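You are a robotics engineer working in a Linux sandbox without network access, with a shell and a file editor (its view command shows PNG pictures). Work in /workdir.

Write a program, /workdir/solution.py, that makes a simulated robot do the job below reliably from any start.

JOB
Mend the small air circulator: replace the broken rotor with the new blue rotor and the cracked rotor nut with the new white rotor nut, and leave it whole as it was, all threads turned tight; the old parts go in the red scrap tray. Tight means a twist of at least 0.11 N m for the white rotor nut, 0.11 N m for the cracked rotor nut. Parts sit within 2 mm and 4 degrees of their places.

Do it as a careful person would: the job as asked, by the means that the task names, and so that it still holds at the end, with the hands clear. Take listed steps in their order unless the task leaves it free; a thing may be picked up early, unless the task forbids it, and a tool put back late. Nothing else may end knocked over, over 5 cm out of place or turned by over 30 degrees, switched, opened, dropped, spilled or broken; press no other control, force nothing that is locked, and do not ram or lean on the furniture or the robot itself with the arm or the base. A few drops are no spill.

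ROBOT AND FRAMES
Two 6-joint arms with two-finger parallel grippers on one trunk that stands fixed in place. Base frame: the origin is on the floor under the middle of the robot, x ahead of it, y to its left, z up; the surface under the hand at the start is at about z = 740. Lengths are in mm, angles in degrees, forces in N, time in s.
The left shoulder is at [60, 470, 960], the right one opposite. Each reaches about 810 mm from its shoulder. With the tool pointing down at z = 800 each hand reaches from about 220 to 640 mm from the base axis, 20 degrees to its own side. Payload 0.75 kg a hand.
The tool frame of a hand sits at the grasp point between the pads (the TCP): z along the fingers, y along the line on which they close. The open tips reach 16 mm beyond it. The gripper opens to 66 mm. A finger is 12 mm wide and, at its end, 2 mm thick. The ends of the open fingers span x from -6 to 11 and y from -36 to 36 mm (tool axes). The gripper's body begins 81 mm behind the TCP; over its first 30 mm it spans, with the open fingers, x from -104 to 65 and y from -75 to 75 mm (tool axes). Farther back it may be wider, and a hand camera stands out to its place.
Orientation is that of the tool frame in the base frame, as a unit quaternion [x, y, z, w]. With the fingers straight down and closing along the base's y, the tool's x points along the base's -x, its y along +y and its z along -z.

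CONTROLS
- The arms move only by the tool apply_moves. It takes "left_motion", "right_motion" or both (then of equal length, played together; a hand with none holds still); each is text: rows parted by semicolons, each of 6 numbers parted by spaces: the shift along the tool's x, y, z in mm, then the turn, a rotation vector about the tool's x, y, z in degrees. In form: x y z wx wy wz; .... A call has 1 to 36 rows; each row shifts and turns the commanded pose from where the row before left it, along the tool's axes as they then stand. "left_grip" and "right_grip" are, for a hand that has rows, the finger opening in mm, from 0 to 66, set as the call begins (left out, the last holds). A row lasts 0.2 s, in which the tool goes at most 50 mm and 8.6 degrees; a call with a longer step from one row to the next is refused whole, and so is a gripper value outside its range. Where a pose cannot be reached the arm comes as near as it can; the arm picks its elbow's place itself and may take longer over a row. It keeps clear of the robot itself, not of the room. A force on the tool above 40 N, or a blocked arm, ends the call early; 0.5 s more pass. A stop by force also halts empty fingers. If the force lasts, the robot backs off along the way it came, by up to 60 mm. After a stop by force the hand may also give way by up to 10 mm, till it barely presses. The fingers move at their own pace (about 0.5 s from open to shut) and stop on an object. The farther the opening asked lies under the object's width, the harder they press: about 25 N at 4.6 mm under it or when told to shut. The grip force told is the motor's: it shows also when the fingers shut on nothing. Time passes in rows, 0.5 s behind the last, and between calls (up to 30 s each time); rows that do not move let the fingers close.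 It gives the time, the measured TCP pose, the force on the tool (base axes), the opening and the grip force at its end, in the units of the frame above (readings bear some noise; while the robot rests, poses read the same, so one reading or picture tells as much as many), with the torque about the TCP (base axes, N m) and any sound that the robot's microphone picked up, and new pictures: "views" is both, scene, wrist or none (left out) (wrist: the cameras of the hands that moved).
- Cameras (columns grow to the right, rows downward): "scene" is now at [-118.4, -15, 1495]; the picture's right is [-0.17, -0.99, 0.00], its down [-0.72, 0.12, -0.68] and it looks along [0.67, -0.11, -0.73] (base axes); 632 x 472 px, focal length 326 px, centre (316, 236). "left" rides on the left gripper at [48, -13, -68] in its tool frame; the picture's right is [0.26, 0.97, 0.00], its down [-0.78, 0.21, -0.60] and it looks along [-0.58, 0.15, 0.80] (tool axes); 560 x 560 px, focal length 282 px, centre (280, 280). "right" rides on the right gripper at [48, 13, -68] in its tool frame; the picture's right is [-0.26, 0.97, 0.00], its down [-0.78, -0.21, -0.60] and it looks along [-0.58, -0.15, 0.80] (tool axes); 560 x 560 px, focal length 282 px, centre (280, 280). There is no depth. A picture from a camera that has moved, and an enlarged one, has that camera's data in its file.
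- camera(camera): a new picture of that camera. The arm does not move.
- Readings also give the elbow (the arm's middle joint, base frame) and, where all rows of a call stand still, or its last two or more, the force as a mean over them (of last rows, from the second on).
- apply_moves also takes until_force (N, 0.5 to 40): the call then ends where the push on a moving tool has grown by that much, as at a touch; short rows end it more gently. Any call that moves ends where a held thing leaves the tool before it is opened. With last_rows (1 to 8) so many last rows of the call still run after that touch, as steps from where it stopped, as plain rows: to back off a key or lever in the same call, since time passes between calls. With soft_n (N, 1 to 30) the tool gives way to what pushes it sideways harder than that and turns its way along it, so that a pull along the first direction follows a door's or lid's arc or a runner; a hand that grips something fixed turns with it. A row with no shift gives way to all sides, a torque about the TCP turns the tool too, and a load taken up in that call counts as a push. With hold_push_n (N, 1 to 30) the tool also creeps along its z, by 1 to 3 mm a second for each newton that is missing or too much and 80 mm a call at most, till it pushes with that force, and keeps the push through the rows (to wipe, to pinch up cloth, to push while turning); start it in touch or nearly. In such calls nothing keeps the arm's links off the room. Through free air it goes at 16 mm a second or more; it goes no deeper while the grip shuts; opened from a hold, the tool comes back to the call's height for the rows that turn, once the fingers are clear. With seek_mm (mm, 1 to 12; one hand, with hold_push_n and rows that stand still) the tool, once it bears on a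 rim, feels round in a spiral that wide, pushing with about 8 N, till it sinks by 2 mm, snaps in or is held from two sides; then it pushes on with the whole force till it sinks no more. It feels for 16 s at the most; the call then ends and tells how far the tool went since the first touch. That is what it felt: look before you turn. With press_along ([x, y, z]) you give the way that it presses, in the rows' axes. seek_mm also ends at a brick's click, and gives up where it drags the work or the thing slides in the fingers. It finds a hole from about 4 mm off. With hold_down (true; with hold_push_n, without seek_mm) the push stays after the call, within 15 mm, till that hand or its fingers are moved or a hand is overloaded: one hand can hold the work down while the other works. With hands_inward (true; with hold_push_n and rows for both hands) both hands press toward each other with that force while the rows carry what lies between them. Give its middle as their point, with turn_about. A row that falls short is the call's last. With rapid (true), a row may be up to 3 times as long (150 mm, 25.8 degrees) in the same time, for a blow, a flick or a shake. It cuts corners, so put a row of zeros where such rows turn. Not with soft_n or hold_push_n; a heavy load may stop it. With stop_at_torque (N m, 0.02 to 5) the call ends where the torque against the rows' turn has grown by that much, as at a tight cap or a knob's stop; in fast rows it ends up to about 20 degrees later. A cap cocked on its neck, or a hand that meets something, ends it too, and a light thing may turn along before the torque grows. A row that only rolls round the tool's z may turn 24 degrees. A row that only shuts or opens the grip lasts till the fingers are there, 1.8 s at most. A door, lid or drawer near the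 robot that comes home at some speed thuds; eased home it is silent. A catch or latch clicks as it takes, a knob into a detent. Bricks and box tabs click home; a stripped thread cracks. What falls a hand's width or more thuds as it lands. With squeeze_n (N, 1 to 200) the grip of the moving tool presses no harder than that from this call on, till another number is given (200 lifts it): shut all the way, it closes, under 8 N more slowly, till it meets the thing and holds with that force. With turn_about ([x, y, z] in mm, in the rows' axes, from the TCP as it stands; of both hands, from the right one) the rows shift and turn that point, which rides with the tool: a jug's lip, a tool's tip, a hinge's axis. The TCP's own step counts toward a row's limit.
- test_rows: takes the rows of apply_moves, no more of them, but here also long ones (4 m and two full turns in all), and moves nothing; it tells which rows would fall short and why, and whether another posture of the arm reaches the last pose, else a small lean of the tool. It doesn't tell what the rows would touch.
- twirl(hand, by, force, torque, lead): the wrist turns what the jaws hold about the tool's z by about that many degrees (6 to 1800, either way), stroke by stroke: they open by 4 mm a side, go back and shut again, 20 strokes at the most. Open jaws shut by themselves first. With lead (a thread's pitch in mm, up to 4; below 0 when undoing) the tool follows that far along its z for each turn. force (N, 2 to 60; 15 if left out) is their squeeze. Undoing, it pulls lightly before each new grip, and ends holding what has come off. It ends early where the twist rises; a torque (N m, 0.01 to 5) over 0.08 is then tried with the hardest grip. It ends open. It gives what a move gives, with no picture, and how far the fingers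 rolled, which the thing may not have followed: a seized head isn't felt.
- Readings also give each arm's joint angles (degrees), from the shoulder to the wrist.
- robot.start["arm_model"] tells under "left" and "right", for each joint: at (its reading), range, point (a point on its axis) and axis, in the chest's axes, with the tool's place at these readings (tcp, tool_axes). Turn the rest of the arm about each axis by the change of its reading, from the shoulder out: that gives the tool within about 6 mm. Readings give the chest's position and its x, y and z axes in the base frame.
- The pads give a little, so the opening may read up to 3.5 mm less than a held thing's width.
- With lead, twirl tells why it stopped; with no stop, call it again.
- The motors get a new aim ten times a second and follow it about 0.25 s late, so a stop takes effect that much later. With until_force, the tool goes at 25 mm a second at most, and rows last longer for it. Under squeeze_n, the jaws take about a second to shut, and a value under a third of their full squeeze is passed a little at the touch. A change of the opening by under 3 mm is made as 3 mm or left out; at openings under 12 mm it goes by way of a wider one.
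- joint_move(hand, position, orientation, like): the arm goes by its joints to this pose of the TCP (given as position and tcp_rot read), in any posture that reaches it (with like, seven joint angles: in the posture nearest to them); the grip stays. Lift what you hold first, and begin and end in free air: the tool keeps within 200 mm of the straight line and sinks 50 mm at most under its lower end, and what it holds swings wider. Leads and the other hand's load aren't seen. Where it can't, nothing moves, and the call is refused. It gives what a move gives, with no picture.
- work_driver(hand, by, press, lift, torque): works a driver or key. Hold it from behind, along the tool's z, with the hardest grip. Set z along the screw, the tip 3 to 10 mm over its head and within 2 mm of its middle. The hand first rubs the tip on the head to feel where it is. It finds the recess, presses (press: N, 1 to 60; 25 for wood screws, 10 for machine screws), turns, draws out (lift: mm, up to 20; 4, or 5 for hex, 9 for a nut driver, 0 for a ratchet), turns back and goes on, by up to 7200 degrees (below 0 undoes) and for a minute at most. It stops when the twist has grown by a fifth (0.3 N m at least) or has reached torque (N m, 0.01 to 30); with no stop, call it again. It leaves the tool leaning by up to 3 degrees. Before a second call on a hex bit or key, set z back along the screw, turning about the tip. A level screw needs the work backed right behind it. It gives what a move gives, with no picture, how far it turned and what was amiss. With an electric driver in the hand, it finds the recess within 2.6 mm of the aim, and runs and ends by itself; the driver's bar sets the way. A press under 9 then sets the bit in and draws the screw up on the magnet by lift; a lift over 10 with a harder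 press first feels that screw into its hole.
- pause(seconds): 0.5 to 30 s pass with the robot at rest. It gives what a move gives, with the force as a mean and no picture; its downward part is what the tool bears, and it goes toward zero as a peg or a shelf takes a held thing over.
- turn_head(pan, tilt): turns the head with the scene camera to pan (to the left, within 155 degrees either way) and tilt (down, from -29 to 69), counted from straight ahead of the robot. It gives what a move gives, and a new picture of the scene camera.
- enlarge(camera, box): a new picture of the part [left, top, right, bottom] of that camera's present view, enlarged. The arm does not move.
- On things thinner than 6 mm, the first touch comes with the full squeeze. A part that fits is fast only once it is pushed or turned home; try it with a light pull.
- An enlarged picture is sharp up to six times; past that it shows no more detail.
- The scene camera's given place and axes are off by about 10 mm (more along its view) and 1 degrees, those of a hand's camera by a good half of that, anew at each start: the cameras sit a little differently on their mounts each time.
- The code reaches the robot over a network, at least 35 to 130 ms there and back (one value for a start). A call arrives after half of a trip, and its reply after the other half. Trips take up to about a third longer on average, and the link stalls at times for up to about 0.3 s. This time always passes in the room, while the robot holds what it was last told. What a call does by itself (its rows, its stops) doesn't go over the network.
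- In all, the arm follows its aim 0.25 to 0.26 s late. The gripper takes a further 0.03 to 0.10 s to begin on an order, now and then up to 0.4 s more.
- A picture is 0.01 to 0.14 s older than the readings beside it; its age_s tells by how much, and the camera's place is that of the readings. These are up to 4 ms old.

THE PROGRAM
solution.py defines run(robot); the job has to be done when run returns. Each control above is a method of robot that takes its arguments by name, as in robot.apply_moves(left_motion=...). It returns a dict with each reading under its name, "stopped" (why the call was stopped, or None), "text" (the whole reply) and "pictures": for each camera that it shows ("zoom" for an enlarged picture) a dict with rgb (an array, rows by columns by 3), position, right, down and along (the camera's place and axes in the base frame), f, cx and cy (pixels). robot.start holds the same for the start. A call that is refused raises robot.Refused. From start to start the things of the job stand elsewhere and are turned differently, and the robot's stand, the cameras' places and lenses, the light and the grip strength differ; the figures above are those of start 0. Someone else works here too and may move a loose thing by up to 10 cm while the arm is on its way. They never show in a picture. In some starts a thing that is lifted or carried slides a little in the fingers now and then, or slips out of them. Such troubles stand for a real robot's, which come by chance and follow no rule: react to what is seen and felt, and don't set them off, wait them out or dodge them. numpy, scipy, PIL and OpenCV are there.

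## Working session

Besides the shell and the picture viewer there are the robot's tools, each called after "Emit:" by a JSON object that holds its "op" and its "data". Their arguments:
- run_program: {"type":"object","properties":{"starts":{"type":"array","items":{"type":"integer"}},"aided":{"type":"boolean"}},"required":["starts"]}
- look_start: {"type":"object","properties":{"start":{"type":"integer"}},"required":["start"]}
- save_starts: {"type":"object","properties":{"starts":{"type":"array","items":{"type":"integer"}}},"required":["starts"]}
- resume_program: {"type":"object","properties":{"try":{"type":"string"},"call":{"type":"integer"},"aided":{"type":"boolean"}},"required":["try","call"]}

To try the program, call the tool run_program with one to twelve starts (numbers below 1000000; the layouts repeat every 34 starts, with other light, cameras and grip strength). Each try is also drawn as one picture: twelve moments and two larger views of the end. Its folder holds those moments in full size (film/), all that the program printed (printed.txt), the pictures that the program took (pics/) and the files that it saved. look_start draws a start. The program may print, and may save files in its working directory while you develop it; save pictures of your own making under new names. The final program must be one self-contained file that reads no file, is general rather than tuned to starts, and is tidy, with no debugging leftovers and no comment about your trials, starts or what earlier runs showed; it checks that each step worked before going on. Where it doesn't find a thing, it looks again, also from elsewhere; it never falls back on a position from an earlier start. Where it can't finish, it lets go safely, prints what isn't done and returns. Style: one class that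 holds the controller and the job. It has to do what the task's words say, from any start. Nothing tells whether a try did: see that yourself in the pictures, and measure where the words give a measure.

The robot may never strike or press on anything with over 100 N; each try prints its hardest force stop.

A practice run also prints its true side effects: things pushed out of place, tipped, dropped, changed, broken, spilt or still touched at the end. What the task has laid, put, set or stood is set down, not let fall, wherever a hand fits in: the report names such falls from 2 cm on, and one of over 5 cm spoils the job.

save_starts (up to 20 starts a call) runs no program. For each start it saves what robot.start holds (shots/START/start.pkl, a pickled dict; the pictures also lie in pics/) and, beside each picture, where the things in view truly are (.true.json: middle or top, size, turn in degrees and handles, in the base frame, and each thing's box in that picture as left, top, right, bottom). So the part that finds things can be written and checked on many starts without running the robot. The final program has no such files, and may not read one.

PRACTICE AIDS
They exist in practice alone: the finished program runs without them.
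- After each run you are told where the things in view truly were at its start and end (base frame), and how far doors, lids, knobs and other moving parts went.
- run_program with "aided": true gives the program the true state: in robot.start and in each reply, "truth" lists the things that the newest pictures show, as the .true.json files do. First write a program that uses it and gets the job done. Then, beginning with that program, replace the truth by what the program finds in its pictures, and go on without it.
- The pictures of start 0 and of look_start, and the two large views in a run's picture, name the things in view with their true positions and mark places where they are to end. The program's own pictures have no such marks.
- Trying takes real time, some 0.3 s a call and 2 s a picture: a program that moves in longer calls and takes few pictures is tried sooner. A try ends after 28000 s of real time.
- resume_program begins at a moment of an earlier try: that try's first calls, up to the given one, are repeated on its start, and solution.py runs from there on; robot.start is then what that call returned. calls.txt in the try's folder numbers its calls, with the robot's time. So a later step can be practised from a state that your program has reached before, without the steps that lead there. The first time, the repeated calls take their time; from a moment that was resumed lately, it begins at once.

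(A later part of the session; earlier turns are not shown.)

```bash
cd /workdir && cat src/vision.py
```

```text
    # ------------------------------------------------------------------ seeing

    def picture(self, camera, box=None):
        """A new white-balanced picture, in which the board's grey is about one."""
        if box is None:
            shot = self.call("camera", camera=camera)["pictures"][camera]
        else:
            shot = self.call("enlarge", camera=camera, box=[int(v) for v in box])["pictures"]["zoom"]
        return self.develop(camera, shot)

    def develop(self, camera, shot):
        image = cv2.GaussianBlur(shot["rgb"].astype(np.float32), (0, 0), 0.7)
        if camera not in self.greys:
            pixels = image[::4, ::4].reshape(-1, 3)
            level = pixels.mean(1)
            pixels = pixels[(level > 60) & (level < 215)]
            tint = np.ptp(pixels, axis=1) / pixels.mean(1)
            self.greys[camera] = np.median(pixels[tint <= np.percentile(tint, 30)], axis=0)
        axes = Rotation.from_matrix(np.transpose([shot["right"], shot["down"], shot["along"]])).as_matrix()
        return SimpleNamespace(image=image / self.greys[camera], focal=shot["f"], camera=camera,
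                               centre=np.array([shot["cx"], shot["cy"]]), size=np.array(image.shape[1::-1]),
                               pose=frame(shot["position"] - self.origin, axes),
                               hidden=np.zeros(image.shape[:2], np.uint8))

    def hide(self, view, points):
        """Leave out of the view all that lies behind the hull of these points, given in the camera's frame."""
        points = np.c_[points[:, :2], np.maximum(points[:, 2], 5)]
        cv2.fillConvexPoly(view.hidden, cv2.convexHull(self.project(view, points).astype(np.int32)), 1)

    def look(self, arm, place=None):
        """A picture from the hand's camera, with its calibrated pose; round a given place, enlarged twice."""
        box = None
        if place is not None:
            ray = carry(inv(self.tool(arm) @ self.lens(arm, arm.fit)), place)
            middle = np.clip(ray[:2] / max(ray[2], 1) * 282 + 280, 140, 420).round()
            box = np.r_[middle - 140, middle + 140]
        return self.place_view(arm, self.picture(arm.name, box))

    def overview(self):
        """A picture of the whole work place from the head's camera, with its calibrated pose."""
        view = self.picture("scene", [96, 71, 536, 401])
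        view.pose = view.pose @ self.head_error
        self.take_grey(view)
        return view

    def place_view(self, arm, view):
        lens = self.lens(arm, arm.fit)
        view.pose, view.q, view.hidden = self.tool(arm) @ lens, arm.q, 0 * view.hidden
        for side in (1, -1):
            self.hide(view, carry(inv(lens), (FINGER_HULL + [0, arm.gap / 2, 0]) * [1, side, 1]))
        return view

    @staticmethod
    def project(view, points):
        """Pixels for points given in the camera's frame."""
        return points[..., :2] / np.maximum(points[..., 2:], 1) * view.focal + view.centre

    @staticmethod
    def sample(image, pixels):
        pixels = np.clip(pixels - 0.5, -9, 9999).astype(np.float32)
        colours = cv2.remap(image, pixels, None, cv2.INTER_LINEAR, borderMode=cv2.BORDER_REPLICATE)
        return np.dstack([colours, np.log((colours[..., 0] + 0.08) / (colours[..., 1] + 0.08))])

    def shown(self, view, pixels):
        """Which pixels lie in the picture and clear of the fingers."""
        inside = ((pixels > 3) & (pixels < view.size - 3)).all(-1)
        index = np.clip(pixels, 0, view.size - 1).astype(int)
        return inside & (view.hidden[index[..., 1], index[..., 0]] == 0)

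    def take_grey(self, view):
        """Renew the white balance from the bare board, wherever the view shows enough of it."""
        x, y = np.meshgrid(np.arange(-165, 130, 8.0), np.arange(-290, 260, 8.0))
        pixels = self.project(view, carry(inv(view.pose), np.dstack([x, y, 0 * x])))
        colours = self.sample(view.image, pixels)[self.shown(view, pixels) & (np.hypot(x, y) > 130), :3]
        tints = np.log(colours + 0.02) - np.log(colours + 0.02).mean(1, keepdims=True)
        colours = colours[(np.abs(tints).max(1) < 0.2) & (colours.mean(1) > 0.45)]
        if len(colours) > 150:
            grey = np.median(colours, axis=0)
            self.greys[view.camera] = self.greys[view.camera] * grey
            view.image = view.image / grey

    def level_view(self, view, centre, span, cell):
        """The view laid on a level grid around the centre: its colours, which of them are shown, and their places."""
        steps = np.arange(-int(span / cell), int(span / cell) + 1) * cell
        x, y = np.meshgrid(steps, steps)
        places = np.dstack([x, y, 0 * x]) + centre
        pixels = self.project(view, carry(inv(view.pose), places))
        return self.sample(view.image, pixels), self.shown(view, pixels), places

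    def blob_map(self, view, colour, centre, radius, span, cell):
        """How well a level disc of this colour and size stands out, on a grid around the centre."""
        margin = int(3 * radius / cell)
        colours, shown, places = self.level_view(view, centre, span + margin * cell, cell)
        score = shown * (cv2.GaussianBlur(colours @ colour, (0, 0), 0.55 * radius / cell)
                         - cv2.GaussianBlur(colours @ colour, (0, 0), 1.4 * radius / cell))
        return score[margin:-margin, margin:-margin], places[margin:-margin, margin:-margin]

    def tint_map(self, view, thing, centre, span):
        """How well a patch of the thing's tint stands out, however it may lie, on a grid around the centre."""
        colours, shown, places = self.level_view(view, centre + 0.7 * thing.height * UP, span, 2)
        red, green, blue = np.log(colours[..., :3] + 0.08).transpose(2, 0, 1)
        misses = np.dstack([red - green, blue - green, 0.6 * green]) - thing.tint
        likeness = np.exp(-(misses ** 2).sum(-1) / max(0.03, 0.1 * norm(thing.tint[:2]) ** 2))
        for pin in self.pins:
            shown &= (pin.state != "fitted") | (norm((places - self.seat_of(pin))[..., :2], axis=-1) > 24)
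        return (cv2.GaussianBlur(likeness * shown, (0, 0), thing.patch / 4)
                - cv2.GaussianBlur(likeness, (0, 0), thing.patch)), places

    def scan(self, view, thing, pose, span, turns):
        """Try a thing's outline at shifts and turns round a pose. Gives the best score and its pose."""
        steps = np.arange(-(span // thing.pitch), span // thing.pitch + 1) * thing.pitch
        shifts = np.array([[x, y, 0] for x in steps for y in steps])
        best = (-1, pose)
        for turn in turns:
            turned = pose @ upright(0, turn)
            outline = placed(turned, thing.outline(carry(inv(turned), view.pose[:3, 3])))
            outline = outline[::len(outline) // 100 + 1]
            inner, outer = (self.project(view, carry(inv(view.pose), shifts[:, None] + outline[:, :3] + side))
                            for side in (-thing.pitch * outline[:, 6:9], thing.pitch * outline[:, 6:9]))
            drops = contrast(self.sample(view.image, inner), self.sample(view.image, outer), outline[:, 9:])
            scores = (np.clip(drops / 0.25, -0.3, 1) * self.shown(view, inner) * self.shown(view, outer)).mean(1)
            scores -= abs(turn) * 2e-4
            if scores.max() > best[0]:
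                best = (scores.max(), shifted(turned, shifts[scores.argmax()]))
        return best

    def find_edges(self, view, relative, outline, reach):
        """Search across each point of the outline for the place where its colour ends."""
        points = carry(relative, outline[:, :3])
        pixels = self.project(view, points)
        tangents, outs = (self.project(view, points + 0.01 * outline[:, k:k + 3] @ relative[:3, :3].T) - pixels
                          for k in (3, 6))
        normals = np.c_[-tangents[:, 1], tangents[:, 0]] / (norm(tangents, axis=1)[:, None] + 1e-12)
        normals *= np.sign((outs * normals).sum(1))[:, None]
        offsets = np.arange(-reach - 3, reach + 3.01, 0.5)
        colours = self.sample(view.image, pixels[:, None] + normals[:, None] * offsets[:, None])
        drops = contrast(colours[:, 3:-9], colours[:, 9:-3], outline[:, None, 9:])
        falls = contrast(colours[:, :-2], colours[:, 2:], outline[:, None, 9:])
        best = (drops * (1 - 0.3 * (offsets[6:-6] / reach) ** 2)).argmax(1)
        window = best[:, None] + np.arange(2, 11)
        weights = np.maximum(np.take_along_axis(falls, window - 1, 1), 0) ** 2 + 1e-12
        found = pixels + normals * ((weights * offsets[window]).sum(1) / weights.sum(1))[:, None]
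        visible = self.shown(view, pixels) & (points[:, 2] > 15)
        return found, normals, visible, visible & (drops.max(1) > 0.07) & self.shown(view, found)

    def match(self, view, relative, shape, spread, reach, start=None, grain=1):
        """Fit a shape's pose in the camera's frame to the edges in the view.

        The spread (deviations or a covariance, in the shape's frame) tells how sure the given pose is;
        reach and grain, in pixels, how far off its edges may lie at first and in the end.
        """
        prior = inv(spread if np.ndim(spread) == 2 else np.diag(np.square(spread)))
        step = np.zeros(6) if start is None else start
        reaches = [max(grain + 1, reach * 0.65 ** k) for k in range(int(np.log(max(reach / 2, 1)) / 0.43) + 3)]
        for reach in reaches:
            outline = shape(inv(relative @ nudge(step))[:3, 3])
            found, normals, visible, good = self.find_edges(view, relative @ nudge(step), outline, reach)

            def misses(x):
                pixels = self.project(view, carry(relative @ nudge(x), outline[good, :3]))
                return ((pixels - found[good]) * normals[good]).sum(1)

            scale = max(grain / 2, reach / 5)
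            for _ in range(4):
                miss, jacobian = slopes(misses, step)
                weights = 1 / (scale ** 2 + miss ** 2) / 3
                information = jacobian.T @ (jacobian * weights[:, None])
                step = step - np.linalg.solve(information + prior, jacobian.T @ (weights * miss) + prior @ step)
        pose = relative @ nudge(step)
        miss, jacobian = slopes(lambda x: misses(step_of(nudge(step) @ nudge(x))), np.zeros(6))
        weights = 1 / (scale ** 2 + miss ** 2) / 3
        hits = int((np.abs(miss) < grain).sum())
        return SimpleNamespace(pose=pose, hits=hits, share=hits / max(visible.sum(), 1), odds=step @ prior @ step,
                               information=jacobian.T @ (jacobian * weights[:, None]),
                               gradient=jacobian.T @ (weights * miss))

    # ------------------------------------------------------------------ calibrating

    def seen_from(self, arm, q, fit):
        """The work frame in the camera's frame; without joint angles, the tool's frame in it."""
        lens = self.lens(arm, fit)
        return inv(lens if q is None else self.tool(arm, q, fit) @ lens)

    def expected(self, arm, q):
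        """What seen_from gives with the present calibration, and the covariance of that."""
        relative = self.seen_from(arm, q, arm.fit)
        jacobian = slopes(lambda fit: step_of(inv(relative) @ self.seen_from(arm, q, fit)), arm.fit)[1]
        return relative, jacobian @ arm.doubt @ jacobian.T + self.view_noise(relative, q)

    @staticmethod
    def view_noise(relative, q):
        """The scatter that no calibration explains, as a covariance in the seen frame."""
        if q is None:
            return np.diag(np.square([0.4, 0.4, 0.4, 0.4, 0.4, 0.4]))
        ahead = relative.copy()
        ahead[2, 3] -= 80
        jacobian = slopes(lambda x: step_of(inv(ahead) @ nudge(x) @ ahead), np.zeros(6))[1]
        return jacobian @ np.diag(VIEW_NOISE ** 2) @ jacobian.T

    def learn(self, arm, q, result):
        """Add a matched view to the arm's calibration, and fit the calibration to all views."""
        damping = inv(np.eye(6) + result.information @ self.view_noise(result.pose, q))
        arm.views.append((q, inv(result.pose), damping @ result.information, damping @ result.gradient))
        for _ in range(2):
            information, gradient = np.diag(FIT_SPREAD ** -2), arm.fit / FIT_SPREAD ** 2
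            for q, back, weight, pull in arm.views:
                miss, jacobian = slopes(lambda fit: step_of(back @ self.seen_from(arm, q, fit)), arm.fit)
                information = information + jacobian.T @ weight @ jacobian
                gradient = gradient + jacobian.T @ (weight @ miss + pull)
            arm.doubt = inv(information)
            arm.fit = arm.fit - arm.doubt @ gradient

    def sight_fingers(self, arm, view):
        """Find the camera's place on the hand from the outline of the open fingers. Tells whether it did."""
        outline = np.vstack([
            edge(*(ends + [0, arm.gap / 2, 0]) * [1, side, 1], np.multiply(out, [1, side, 1]), DARK, count)
            for ends, out, count in zip(FINGER_EDGES, ([1, 1, 0], [0, -1, 1], [-1, -1, 0]), (20, 6, 30))
            for side in (1, -1)])
        shade = SimpleNamespace(**vars(view))
        shade.image, shade.hidden = np.clip(view.image, 0.35, 0.8), 0 * view.hidden
        relative, spread = self.expected(arm, None)
        result = max((self.match(shade, relative, lambda eye: outline, spread, reach) for reach in (60, 35, 15)),
                     key=lambda result: result.hits - 2 * result.odds)
        if result.share > 0.75:
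            self.learn(arm, None, result)
            self.place_view(arm, view)
        return result.share > 0.75

    def sight_scene(self, arm, view, share):
        """Match the closed fan and the board in a view from the hand, and learn from it if this share of them fits."""
        relative, spread = self.expected(arm, view.q)
        view.pose = inv(relative)
        marks = self.scene_outline(view.pose[:3, 3])[::5, :3]
        marks = marks[self.shown(view, self.project(view, carry(relative, marks)))]
        if len(marks) < 6:
            return False
        jacobian = slopes(lambda x: self.project(view, carry(relative @ nudge(x), marks)).ravel(), np.zeros(6))[1]
        blur = np.sqrt(np.percentile(((jacobian @ spread) * jacobian).sum(1), 80))
        start = self.first_guess(view, relative, spread) if blur > 3 and len(arm.views) < 3 else None
        result = self.match(view, relative, self.scene_outline, 2 * spread, np.clip(3 * blur, 5, 12), start)
        if result.hits < 40 or result.share < share or result.odds > 25:
            return False
        self.learn(arm, view.q, result)
        return True

    @staticmethod
    def scene_outline(eye):
        """The edges of the board, the empty pin holders and the closed fan."""
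        (x0, y0), (x1, y1) = BOARD
        rim = ring(104.2 * UP, 82, WHITE, 120)
        return np.vstack([
            edge([x1, y0, 0], [x1, y1, 0], [1, 0, 0], DARK, 75), edge([x0, y0, 0], [x1, y0, 0], [0, -1, 0], DARK, 33),
            edge([x0, y1, 0], [x1, y1, 0], [0, 1, 0], DARK, 33), rim[np.abs(rim[:, 0]) > 14],
            far_side(ring(134.2 * UP, 20.9, TEAL, 48), eye),
            *[ring(holder + 12 * UP, 3.3, DARK, 24) for holder in HOLDERS],
            *[rectangle(holder + 12 * UP, (11.06, 11.06), ORANGE + WHITE, 10) for holder in HOLDERS],
            *[far_side(ring(lug + 115.9 * UP, 8.5, ORANGE, 32), eye) for lug in LUGS]])

    def first_guess(self, view, relative, spread):
        """A first step toward the fan's pose in the view, from the coloured hub and pins."""
        marks, pixels = [], []
        for colour, centre, radius in self.coloured_marks():
            score, places = self.blob_map(view, colour, centre, radius, 55, 1.5)
            best = np.unravel_index(score.argmax(), score.shape)
            if score[best] > 0.12:
                marks.append(centre)
                pixels.append(self.project(view, carry(relative, places[best])))
        step = np.zeros(6)
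        for scale in (40, 20, 10, 5, 3, 3) if marks else ():
            miss, jacobian = slopes(
                lambda x: (self.project(view, carry(relative @ nudge(x), marks)) - pixels).ravel(), step)
            weights = np.repeat(1 / (1 + (norm(miss.reshape(-1, 2), axis=1) / scale) ** 2), 2) / 9
            step = step - np.linalg.solve(jacobian.T @ (jacobian * weights[:, None]) + inv(spread),
                                          jacobian.T @ (weights * miss) + inv(spread) @ step)
        return step

    @staticmethod
    def coloured_marks():
        return [(TEAL, 133 * UP, 21)] + [(ORANGE, lug + 114 * UP, 9) for lug in LUGS]

    def find_fan(self):
        """Find the fan with the head's camera and put the work frame there."""
        self.call("turn_head", pan=-8, tilt=50)
        view = self.picture("scene", [96, 71, 536, 401])
        middle = np.array([480, -130, BOARD_HEIGHT]) - self.origin
        maps = [self.blob_map(view, colour, centre + middle, radius, 280, 3)
                for colour, centre, radius in self.coloured_marks()]
        score = np.prod([np.clip(score, 0, 0.4) for score, _ in maps], axis=0)
        best = np.unravel_index(score.argmax(), score.shape)
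        if score[best] < 0.08 ** 3:
            raise Setback("the fan isn't seen")
        shift = maps[0][1][best] * [1, 1, 0]
        self.origin, view.pose = self.origin + shift, shifted(view.pose, -shift)
        result = self.match(view, inv(view.pose), self.scene_outline, [6, 6, 12, 1.2, 1.2, 1.2], 10)
        if result.share < 0.4:
            raise Setback("the fan's board isn't seen")
        self.head_error = inv(result.pose @ view.pose)

    def calibrate(self, arm, outlooks):
        """Look at the scene from these outlooks; a doubtful view waits till the clear ones have been learnt."""
        doubtful, fingers = [], False
        for place, turn, lean, distance in outlooks:
            self.travel(arm, self.outlook(arm, place, turn, lean, distance), grip=66)
            view = self.look(arm, place if distance < 80 else None)
            if distance >= 80:
                self.take_grey(view)
                fingers = fingers or self.sight_fingers(arm, view)
            if not self.sight_scene(arm, view, 0.72):
                doubtful.append(view)
        if not fingers or sum(not self.sight_scene(arm, view, 0.5) for view in doubtful) > 0.4 * len(outlooks):
            arm.fit, arm.doubt, arm.views = np.zeros(18), np.diag(FIT_SPREAD ** 2), []
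            raise Setback("the %s hand's camera doesn't see the fan as expected" % arm.name)

    def outlook(self, arm, place, turn, lean, distance):
        """A pose that points at the place from a distance, shifted and leaning as far as the reach needs."""
        azimuth = self.azimuth(arm, place)
        for extra in np.arange(60) * np.sign(norm(place - self.mount(arm)[:3, 3]) - 400):
            pose = aim(place - 3 * extra * along(azimuth), azimuth + turn, lean + extra / 2 * (abs(turn) < 90))
            pose = pose @ frame(-distance * UP)
            if self.joints_for(arm, pose) is not None:
                break
        return pose
```

```bash
cd /workdir && cat src/parts.py
```

```text
    # ------------------------------------------------------------------ the things

    @staticmethod
    def make_thing(name, outline, pitch, state="fixed", seat=None, level=0, turns=(0,), grain=1.0, **sizes):
        """A thing that can be found by its outline, searched in steps of its pitch and at these turns.

        A loose thing also has a radius, a height, and a tint (log of red and of blue over green, and of brightness)
        on a patch of some radius. A part has the width and height of its grip, a seat in the fan,
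        the height over that seat at which it enters it, and how far in it must be to have found its way.
        """
        return SimpleNamespace(name=name, outline=outline, pitch=pitch, state=state, seat=seat, level=level,
                               turns=turns, grain=grain, pose=frame(level * UP), proud=0, lean=0, refuted=[],
                               seen=state != "missing", shaken=False, **sizes)

    def make_parts(self):
        make = self.make_thing
        nut = dict(pitch=2.5, seat=100 * UP, grain=3, radius=14, height=18, width=24.2, grip=5, entry=10, bite=1.8,
                   pinch=0, room=2.5, core=9, patch=12)
        rotor = dict(pitch=4, seat=72 * UP, turns=range(-36, 36, 6), radius=63, height=28, width=30.8, grip=18,
                     entry=38, bite=4, pinch=1.5, room=0.6, core=12, patch=40)
        self.fan = make("fan", self.fan_outline, 2, radius=101)
        self.rim = make("fan's rim", self.round_outline, 2, radius=101)
        self.lugs = make("lugs", self.lug_outline, 1.5)
        self.tray = make("scrap tray", tray_outline, 8, "missing", turns=range(-90, 90, 6), grain=2.5, radius=85,
                         height=8, patch=90, tint=(0.65, -0.09, -0.07))
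        self.pins = [make("guard pin", partial(silhouette, PIN, RED), 1.5, "fitted", lug + 93 * UP, grain=1.5,
                          radius=9, height=25, width=14.3, grip=16.5, entry=11, bite=3, pinch=0.5, core=17, latched=True,
                          patch=8, tint=(0.46, -0.68, 0))
                     for lug in LUGS]
        self.guard = make("guard", self.guard_outline, 3, "fitted", 94 * UP, turns=range(-90, 90, 3),
                          radius=101, height=42, width=40.7, grip=33, entry=7, bite=4.2, pinch=3, room=3, core=38,
                          patch=24, tint=(-0.32, 0, 0.08))
        self.old_nut = make("cracked rotor nut", lambda eye: self.nut_outline(self.old_nut, RED, eye), state="fitted",
                            tint=(0.35, -0.32, -0.17), **nut)
        self.new_nut = make("white rotor nut", lambda eye: self.nut_outline(self.new_nut, WHITE, eye), state="missing",
                            tint=(0.02, -0.05, 0.41), **nut)
        self.old_rotor = make("broken rotor", partial(rotor_outline, YELLOW), state="fitted", tint=(0.12, -0.46, 0.2), **rotor)
        self.new_rotor = make("blue rotor", partial(rotor_outline, BLUE), state="missing", tint=(-0.37, 0.27, 0.15), **rotor)
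        self.parts = [*self.pins, self.guard, self.old_nut, self.old_rotor, self.new_nut, self.new_rotor]
        self.follow_fan()

    def fan_outline(self, eye):
        if self.guard.state != "fitted":
            return np.vstack([rim_outline(100, 2.9, 102), ring(100 * UP, 74.9, DARK, 60)])
        rows = rim_outline(104.2, 3.35)
        for pin, lug in zip(self.pins, LUGS):
            if pin.state == "fitted":
                head = far_side(ring(lug + 115.9 * UP, 8.5, ORANGE, 40), eye)
                rows = np.vstack([rows[norm((rows[:, :3] - lug)[:, :2], axis=1) > 13], head])
        return rows

    def round_outline(self, eye):
        """What the fan shows at any turn."""
        if self.guard.state != "fitted":
            return np.vstack([ring(100 * UP, 82, WHITE, 120), ring(100 * UP, 74.9, DARK, 60)])
        return np.vstack([ring(104.2 * UP, 82, WHITE, 120), far_side(ring(134.2 * UP, 20.9, TEAL, 48), eye)])

    def lug_outline(self, eye):
        rows = self.fan_outline(eye)
        return rows[norm(rows[:, :2], axis=1) > 83]

    def guard_outline(self, eye):
        """The hub, and for the turn the pins or bare lugs. Pins hang straight in the held guard, else they may lean."""
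        held = self.guard.state == "held"
        bare = [pin.state != "fitted" for pin in self.pins]
        rows = [far_side(ring(40.2 * UP, 20.9, TEAL, 60 if held or any(bare) else 180), eye)]
        rim = rim_outline(10.2, 3.35)
        for empty, lug in zip(bare, LUGS):
            if empty:
                rows += [edge(0.92 * lug + [10 * side, 0, 10.2], 1.07 * lug + [10 * side, 0, 10.2], [side, 0, 0], WHITE, 8)
                         for side in (1, -1)]
            else:
                foot = lug - 0.8 * held * UP
                rows.append(placed(frame(foot), silhouette(PIN[3:], RED, eye - foot))[::1 if held else 2])
                rim = rim[norm((rim[:, :3] - lug)[:, :2], axis=1) > 13]
        return np.vstack(rows + [rim] * (held or any(bare)))

    @staticmethod
    def nut_outline(nut, colour, eye):
        """In the hand's shade a nut's own colour doesn't stand out."""
        return silhouette(NUT, ANY if nut.state == "held" else colour, eye)

    def seat_of(self, part):
        """Where a part's foot belongs: in the fan, or for a pin in the guard, wherever that stands."""
        if part in self.pins and self.guard.state == "loose":
            return carry(self.guard.pose, part.seat - self.guard.seat)
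        return carry(self.fan.pose, part.seat)

    def follow_fan(self):
        for part in self.parts:
            if part.state == "fitted":
                part.pose, part.level = self.fan.pose @ frame(part.seat + part.proud * UP), part.seat[2] + part.proud

    def locate(self, view, thing, span):
        """Measure a standing thing within span of where it is believed to be. Tells whether it is there."""
        body = self.fan if thing is self.rim else thing
        pose = upright(np.r_[body.pose[:2, 3], body.level], turn_of(body.pose))
        pose = self.scan(view, thing, pose, span, thing.turns)[1]
        relative = inv(view.pose) @ pose
        distance = norm(carry(relative, thing.outline(inv(relative)[:3, 3])[:, :3]), axis=1).mean()
        doubt = 8 if thing.shaken else 1 if view.camera == "right" else 3
        turn = 4 if len(thing.turns) > 1 else 1.5 if thing is self.fan else 0.01
        result = self.match(view, relative, thing.outline, [4, 4, 0.8 * doubt, 0.3 * doubt, 0.3 * doubt, turn],
                            max(4, 1.5 * thing.pitch * view.focal / distance), grain=thing.grain)
        found = result.hits >= 15 and result.share > 0.55 and result.odds < 25
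        if found:
            body.pose = view.pose @ result.pose
        if body is self.fan:
            self.follow_fan()
        return found

    def sight(self, arm, thing, span=10):
        """Take a picture from the hand and locate the thing in it."""
        view = self.look(arm, thing.pose[:3, 3] + 10 * UP if thing.radius < 20 else None)
        if arm.held:
            relative = inv(self.lens(arm, arm.fit)) @ arm.held.in_hand
            self.hide(view, carry(relative, arm.held.outline(inv(relative)[:3, 3])[:, :3]))
        return self.locate(view, thing, span)

    def confirm(self, arm, thing, span=14):
        if not self.sight(arm, thing, span):
            raise Setback("the %s isn't seen where it should be" % thing.name)

    def survey(self):
        """Measure the fan from above its middle: its place by the rim, then its turn by the lugs."""
        arm, fan = self.right, self.fan
        self.park(self.left)
        for _ in range(4):
            heading = turn_of(fan.pose)
            pose = aim(fan.pose[:3, 3] + 8 * along(heading), heading)
            self.travel(arm, self.raised(arm, pose, self.safe_height()), grip=66)
            view = self.look(arm)
            if self.locate(view, self.rim, 60):
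                score, fan.pose = self.scan(view, self.lugs, fan.pose, 0, np.arange(-60, 110) - heading)
                if score > (0.35 if abs(turn_of(fan.pose) - heading) < 4 else 0.7) and self.locate(view, fan, 2):
                    return
        raise Setback("the fan isn't seen where it should be")

    def measure_hold(self, arm):
        """Measure how the held part sits in the fingers. Tells whether it was seen."""
        part = arm.held
        view = self.look(arm, carry(self.tool(arm), self.pinch(part)) if part.radius < 20 else None)
        pinch = inv(part.in_hand) @ frame(self.pinch(part))
        jacobian = slopes(lambda x: step_of(pinch @ nudge(x) @ inv(pinch)), np.zeros(6))[1]
        spread = jacobian @ np.diag(np.square([2, 0.5, 2, 0.7, 3, 3 if part.radius > 20 else 1])) @ jacobian.T
        relative = inv(self.lens(arm, arm.fit)) @ part.in_hand
        starts = [(2, 0), (5, 0), (10, 0)] + [(4, turn) for turn in (-3, 3) if part is self.guard]
        result = max((self.match(view, relative, part.outline, spread * reach / 2, reach * view.focal / 110,
                                 np.eye(6)[5] * turn, part.grain) for reach, turn in starts),
                     key=lambda result: result.hits - result.odds)
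        seen = result.hits >= 15 and result.share > 0.6
        if seen:
            part.in_hand = self.lens(arm, arm.fit) @ result.pose
        return seen

    def lose(self, arm):
        """The held part is gone from the fingers: expect it below them. A falling guard may throw its pins out."""
        part, arm.held = arm.held, None
        for thing in [part] + self.pins * (part is self.guard):
            thing.state, thing.pose = "fallen", frame(self.tool(arm)[:3, 3] * [1, 1, 0])
        raise Setback("the %s slipped out of the fingers" % part.name)

    def search(self, thing):
        """Look for a missing thing with the head and from a hand where it last was; then from the hands all over."""
        places = [thing.pose[:3, 3] * [1, 1, 0]] if thing.seen else []
        if len(thing.refuted) > 1:
            places += [np.array([x, y, 0.0]) for y in (-380, -130, 100, 330) for x in (-110, 30)]
        views = []
        for place in places:
            for arm in sorted(self.arms, key=lambda arm: norm(place - self.mount(arm)[:3, 3])):
                if arm.views and not arm.held:
                    self.park(self.other(arm))
                    self.travel(arm, self.outlook(arm, place, 0, 0, 220), grip=66)
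                    views.append(self.look(arm))
                    break
        for arm in self.arms:
            self.park(arm)
        score, place, view = max((self.likeliest(view, thing) for view in views + [self.overview()]),
                                 key=lambda find: find[0])
        if score < (0.07 if thing.state == "fallen" else 0.15):
            thing.refuted.append(self.fan.pose[:2, 3])
            raise Setback("the %s isn't seen" % thing.name)
        thing.state, thing.level, thing.seen = "loose", self.floor(place), True
        guess = upright(np.r_[place, thing.level], turn_of(thing.pose))
        score, pose = self.scan(view, thing, guess, thing.patch, thing.turns)
        thing.pose = pose if score > 0.3 else guess

    def likeliest(self, view, thing):
        """The best score for the thing's tint in the view, with its place and the view."""
        for x, y, radius, top in self.bulk(self.guard if thing in self.pins else thing):
            hull = np.vstack([ring([x, y, 0], 0.8 * radius, ANY), ring([x, y, top], radius + 2, ANY)])
            self.hide(view, carry(inv(view.pose), hull[:, :3]))
        score, places = self.tint_map(view, thing, -30 * along(90), 560)
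        places = places[..., :2]
        on_board = ((BOARD[0] + 12 < places) & (places < BOARD[1] - 12)).all(-1)
        near = thing.seen & (norm(places - thing.pose[:2, 3], axis=-1) < 130)
        score *= (np.abs(places[..., 0]) < 220) * (0.2 + 0.4 * near + 0.4 * (on_board | (thing in (self.guard, *self.pins))))
        for place in thing.refuted[1:]:
            score *= norm(places - place, axis=-1) > 15
        best = np.unravel_index(score.argmax(), score.shape)
        return score[best] / (1 if thing.seen else 0.6), places[best], view

    def examine(self, part):
        """Look for a fallen part, in the fan or round it. Tells whether it was seen how it lies."""
        place = self.fan.pose[:3, 3] + 80 * UP
        if len(part.refuted) != (0 if norm((part.pose[:3, 3] - place)[:2]) < 100 else 2):
            with suppress(Setback):
                self.search(part)
                place = part.pose[:3, 3] + part.height * UP
        part.state = "fallen"
        for _ in range(2):
            views, aimed = self.look_round(place, part), place
            place = self.middle_of(views, part, aimed)
            if norm(place - aimed) < 45:
                break
        for lift in (0, 1, -1):
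            share, pose = self.lie_of(views, part, place + 5 * lift * part.pitch * UP)
            if share > 0.5:
                part.pose, part.level, part.refuted = pose, self.floor(pose[:3, 3]), []
                return True
        part.refuted.append(part.pose[:2, 3])
        return False

    def look_round(self, place, part):
        """Views of a place from three sides, from the nearer hand."""
        arm = min(self.arms, key=lambda arm: norm(place - self.mount(arm)[:3, 3]))
        self.park(self.other(arm))
        middle, views = np.r_[place[0], max(place[1], WALL + 200), place[2]], []
        for turn in (-95, 0, 95):
            distance = max(110 + part.radius, self.safe_height() - place[2])
            self.travel(arm, self.outlook(arm, middle, turn, 16, distance), grip=66)
            views.append(self.look(arm, place if part.radius < 20 else None))
        return views

    def lie_of(self, views, part, place):
        """Try a part at all tilts round this place. Gives the best share of its outline that fits, and that pose."""
        tilts = range(0, 181 if part.radius < 20 else 76, 15)
        poses = [frame(place, spin(tilt * along(way))) @ frame(-part.core * UP)
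                 for tilt in tilts for way in np.linspace(0, 360, int(2.5 + 23 * np.sin(np.radians(tilt))))[1:]]
        turns = part.turns[::len(part.turns) // 13 + 1]
        scans = [[self.scan(view, part, pose, 3 * part.pitch, turns) for view in views] for pose in poses]
        scans.sort(key=lambda finds: -sum(score for score, _ in finds))
        return max((self.match_views(views, part, pose) for finds in scans[:5] for _, pose in finds),
                   key=lambda find: find[0])

    def middle_of(self, views, part, near):
        """The point near a place at which these views agree best on the part's tint."""
        finds = []
        for height in range(-10 - int(0.7 * part.height), 150, 4):
            maps = [self.tint_map(view, part, np.r_[near[:2], height], 90 + part.patch) for view in views]
            score, places = np.mean([score for score, _ in maps], axis=0), maps[0][1]
            in_fan = norm((places - self.fan.pose[:3, 3])[..., :2], axis=-1) < 50
            score *= ~in_fan | (places[..., 2] > 30 + 2 * part.core)
            finds.append((score.max(), places.reshape(-1, 3)[score.argmax()]))
        return max(finds, key=lambda find: find[0])[1]

    def match_views(self, views, part, pose):
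        """Fit a part's whole pose to several views. Gives the share of its outline that fits, and the pose."""
        for reach in (2.5 * part.pitch, part.pitch, part.pitch / 2):
            spread, shares = np.diag(np.square([1, 1, 1, 2, 2, 2])) * reach ** 2, []
            for view in views:
                relative = inv(view.pose) @ pose
                result = self.match(view, relative, part.outline, spread, reach * view.focal / norm(relative[:3, 3]), grain=1.3)
                pose, spread = view.pose @ result.pose, inv(inv(spread) + result.information) + 0.2 * np.eye(6)
                shares.append(result.share)
        return np.mean(shares), pose

    def floor(self, place):
        """The height of the tray's floor at this place, or the board's, or that of the table beside it."""
        if self.tray.seen and self.beside_tray(place) < 0:
            return TRAY_FLOOR
        return 0 if (BOARD[0] < place[:2]).all() and (place[:2] < BOARD[1]).all() else TABLE_LEVEL

    def beside_tray(self, place):
        """How far places lie outside the tray's rim."""
        return (np.abs((place[..., :2] - self.tray.pose[:2, 3]) @ self.tray.pose[:2, :2]) - TRAY).max(-1)

    # ------------------------------------------------------------------ planning

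    @staticmethod
    def pinch(part):
        """The point between the pads that lies on the held part's axis."""
        return np.array([part.pinch, 0, 11.0])

    def grip_pose(self, part, place, heading, lean, roll=0):
        """The tool's pose for holding the part upright with its foot at the place."""
        height = part.grip + 8 * np.sin(np.radians(abs(lean))) + 5 * np.cos(np.radians(lean))
        return aim(place + height * UP, heading, lean) @ upright(0, -roll) @ frame(-self.pinch(part))

    @staticmethod
    def carry_pose(part, target, heading):
        """The tool's pose that stands the held part at the target; without a heading, turned like it, too."""
        tool = inv(part.in_hand)
        if heading is None:
            return target @ tool
        return upright(target[:3, 3], heading + 90 - bearing(tool[:3, 1])) @ tool

    def bulk(self, but):
        """Upright cylinders round all that stands about, but for one part."""
        rows = [np.c_[carry(self.fan.pose, FAN_BULK[:, :3] * [1, 1, 0])[:, :2], FAN_BULK[:, 2:]],
                [[x, y, 16, 12] for x, y, _ in HOLDERS]]
        for part in self.parts:
            if part is not but and (part.state == "loose" or part.state == "fitted" == self.guard.state):
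                radius = 72 if part is self.guard and but in self.pins and but.state == "held" else part.radius
                rows.append([[*part.pose[:2, 3], radius, part.level + part.height]])
        return np.vstack(rows)

    def clearance(self, arm, part, pose, body_only=False):
        """How far the open hand keeps from all else at this pose."""
        fingers = mirrored(FINGER_CORNERS + [0, part.width / 2 + 7, 0])
        points = carry(pose, np.vstack([fingers, mirrored(BODY_CORNERS), carry(arm.lens, CAMERA_CORNERS)]))
        bulk = self.bulk(part)
        beside = norm(points[:, None, :2] - bulk[:, :2], axis=2) - bulk[:, 2]
        rooms = np.maximum(beside - 2, points[:, 2:] - bulk[:, 3]).min(1)
        body = points[len(fingers):]
        ground = np.where(self.beside_tray(body) < 25, 27, 5)
        return min((body[:, 2] - ground).min(), rooms[len(fingers) * body_only:].min())

    def heading_for(self, arm, part, place, lean):
        """The most fitting heading at which the arm can hold the part at this place and above it, or None."""
        best = self.azimuth(arm, place)
        if part is self.guard:
            turn = turn_of(self.fan.pose) if place[2] > 50 else turn_of(part.pose) * (part.state == "loose")
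            headings = [turn + GUARD_HEADING]
        elif part in self.pins and place[2] > 50:
            headings = np.linspace(turn_of(self.fan.pose), best, 5)
        elif part in self.pins and norm(place - self.seat_of(part)) > 5:
            headings = [best + PIN_HEADING]
        else:
            headings = best + np.array(sorted(range(-150, 151, 15), key=abs))
        poses = [self.grip_pose(part, place, heading, lean) for heading in headings]
        rooms = [10 if place[2] > 50 else min(self.clearance(arm, part, pose), 10) for pose in poses]
        for k in sorted(range(len(poses)), key=lambda k: 0.4 * k - rooms[k]):
            if rooms[k] > 3 and all(self.joints_for(arm, shifted(poses[k], lift * UP), 10) is not None
                                    for lift in (part.entry + 26, 0)):
                return headings[k]
        return None

    def plan(self, arm, part, places, leans=range(0, 51, 5)):
        """The least lean at which the arm can hold the part at all these places, with a heading for each."""
        for lean in leans:
            headings = [self.heading_for(arm, part, place, lean) for place in places]
            if None not in headings:
                return SimpleNamespace(lean=lean, headings=headings)
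        return None

    def taker(self, part):
        """The arm that brings a part to its place."""
        return self.left if part in (self.old_nut, self.old_rotor) else self.right

    def plan_fallen(self, part):
        """The arm, lean and tool pose for a fallen part: fingers level, and as nearly along its axis as may be.

        A pin that can't be had so is taken crosswise, to be laid down anew. A grip that has just failed comes last.
        """
        small, choices = part.radius < 20, []
        for lean in range(-180, 180, 5) if small else range(-30, 31, 10):
            for heading in bearing(part.pose[2, :3]) + np.arange(0, 360, 15):
                pose = part.pose @ (aim(part.core * UP, heading, lean) @ frame(-self.pinch(part)) if small
                                    else self.grip_pose(part, 0, heading, lean))
                pose = shifted(pose, max(part.level + 2 - carry(pose, FINGER_EDGES)[..., 2].min(), 0) * UP)
                for arm in self.arms if abs(pose[2, 1]) < 0.15 else ():
                    away = abs(wrapped(bearing(pose[:3, 1]) - 90 - self.azimuth(arm, pose[:3, 3])))
                    cost = 180 - tilt_of(pose) if small and arm is self.left is self.taker(part) else abs(lean)
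                    if part in self.pins and (cost > PIN_LEAN or arm is self.left):
                        cost = 50 + abs(lean + 80)
                    cost += 60 * (arm is not self.taker(part)) + 70 * (small and part.shaken and abs(lean - part.lean) < 25)
                    choices.append((cost + away / 15, arm, lean, pose))
        for _, arm, lean, pose in sorted(choices, key=lambda choice: choice[0]):
            if (arm is self.right or part is not self.guard) and self.gets_at(arm, part, pose):
                return arm, lean, pose
        raise Setback("neither hand can get at the %s" % part.name)

    def gets_at(self, arm, part, pose):
        """Whether the hand can come to this pose along its fingers, which go wherever the part lies."""
        return all(self.clearance(arm, part, stop, stop is pose) > 4 and self.joints_for(arm, stop, 10) is not None
                   for stop in (pose, pose @ frame(-2 * HOVER * UP)))

    def least_lean(self, part, heading, spare=4):
        """How far the right hand must lean to reach a part on the fan at this heading, with some reach to spare."""
        for lean in range(45):
            pose = self.grip_pose(part, part.pose[:3, 3] + 8 * UP, heading, lean)
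            if self.joints_for(self.right, pose, spare) is not None:
                break
        return lean

    def free_spot(self, arm, part):
        """A free spot on the board that this arm and the part's taker reach, with the fingers as upright as may be."""
        arms, bulk = (arm, self.taker(part)), self.bulk(part)
        spots = [np.array([x, y, 0.0]) for x in range(-160, 60, 10) for y in range(-250, 300, 10)]
        spots.sort(key=lambda spot: max(abs(norm(spot - self.mount(arm)[:3, 3]) - 520) for arm in arms))
        if part in self.pins and arm is self.right:
            grips = [upright(0, PIN_HEADING + turn) @ aim([-back, 0, 6], 0, 49) @ frame(-self.pinch(part))
                     for turn in (-15, 15) for back in (0, 25)]
            spots = [spot for spot in spots
                     if all(self.gets_at(arm, part, upright(spot, self.azimuth(arm, spot)) @ grip) for grip in grips)]
        for margin, leans in ((60 if arm is arms[1] else 20, (0, 10)), (20, (0, 20)), (10, (0, 10, 20, 30, 40))):
            for spot in spots:
                room = min((norm(bulk[:, :2] - spot[:2], axis=1) - bulk[:, 2]).min(), self.beside_tray(spot))
                if room > part.radius + margin and all(
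                        self.plan(arm, part, [spot], [part.lean] if arm.held is part else leans) for arm in arms):
                    return spot
        raise Setback("there is no room to set the %s down" % part.name)
```

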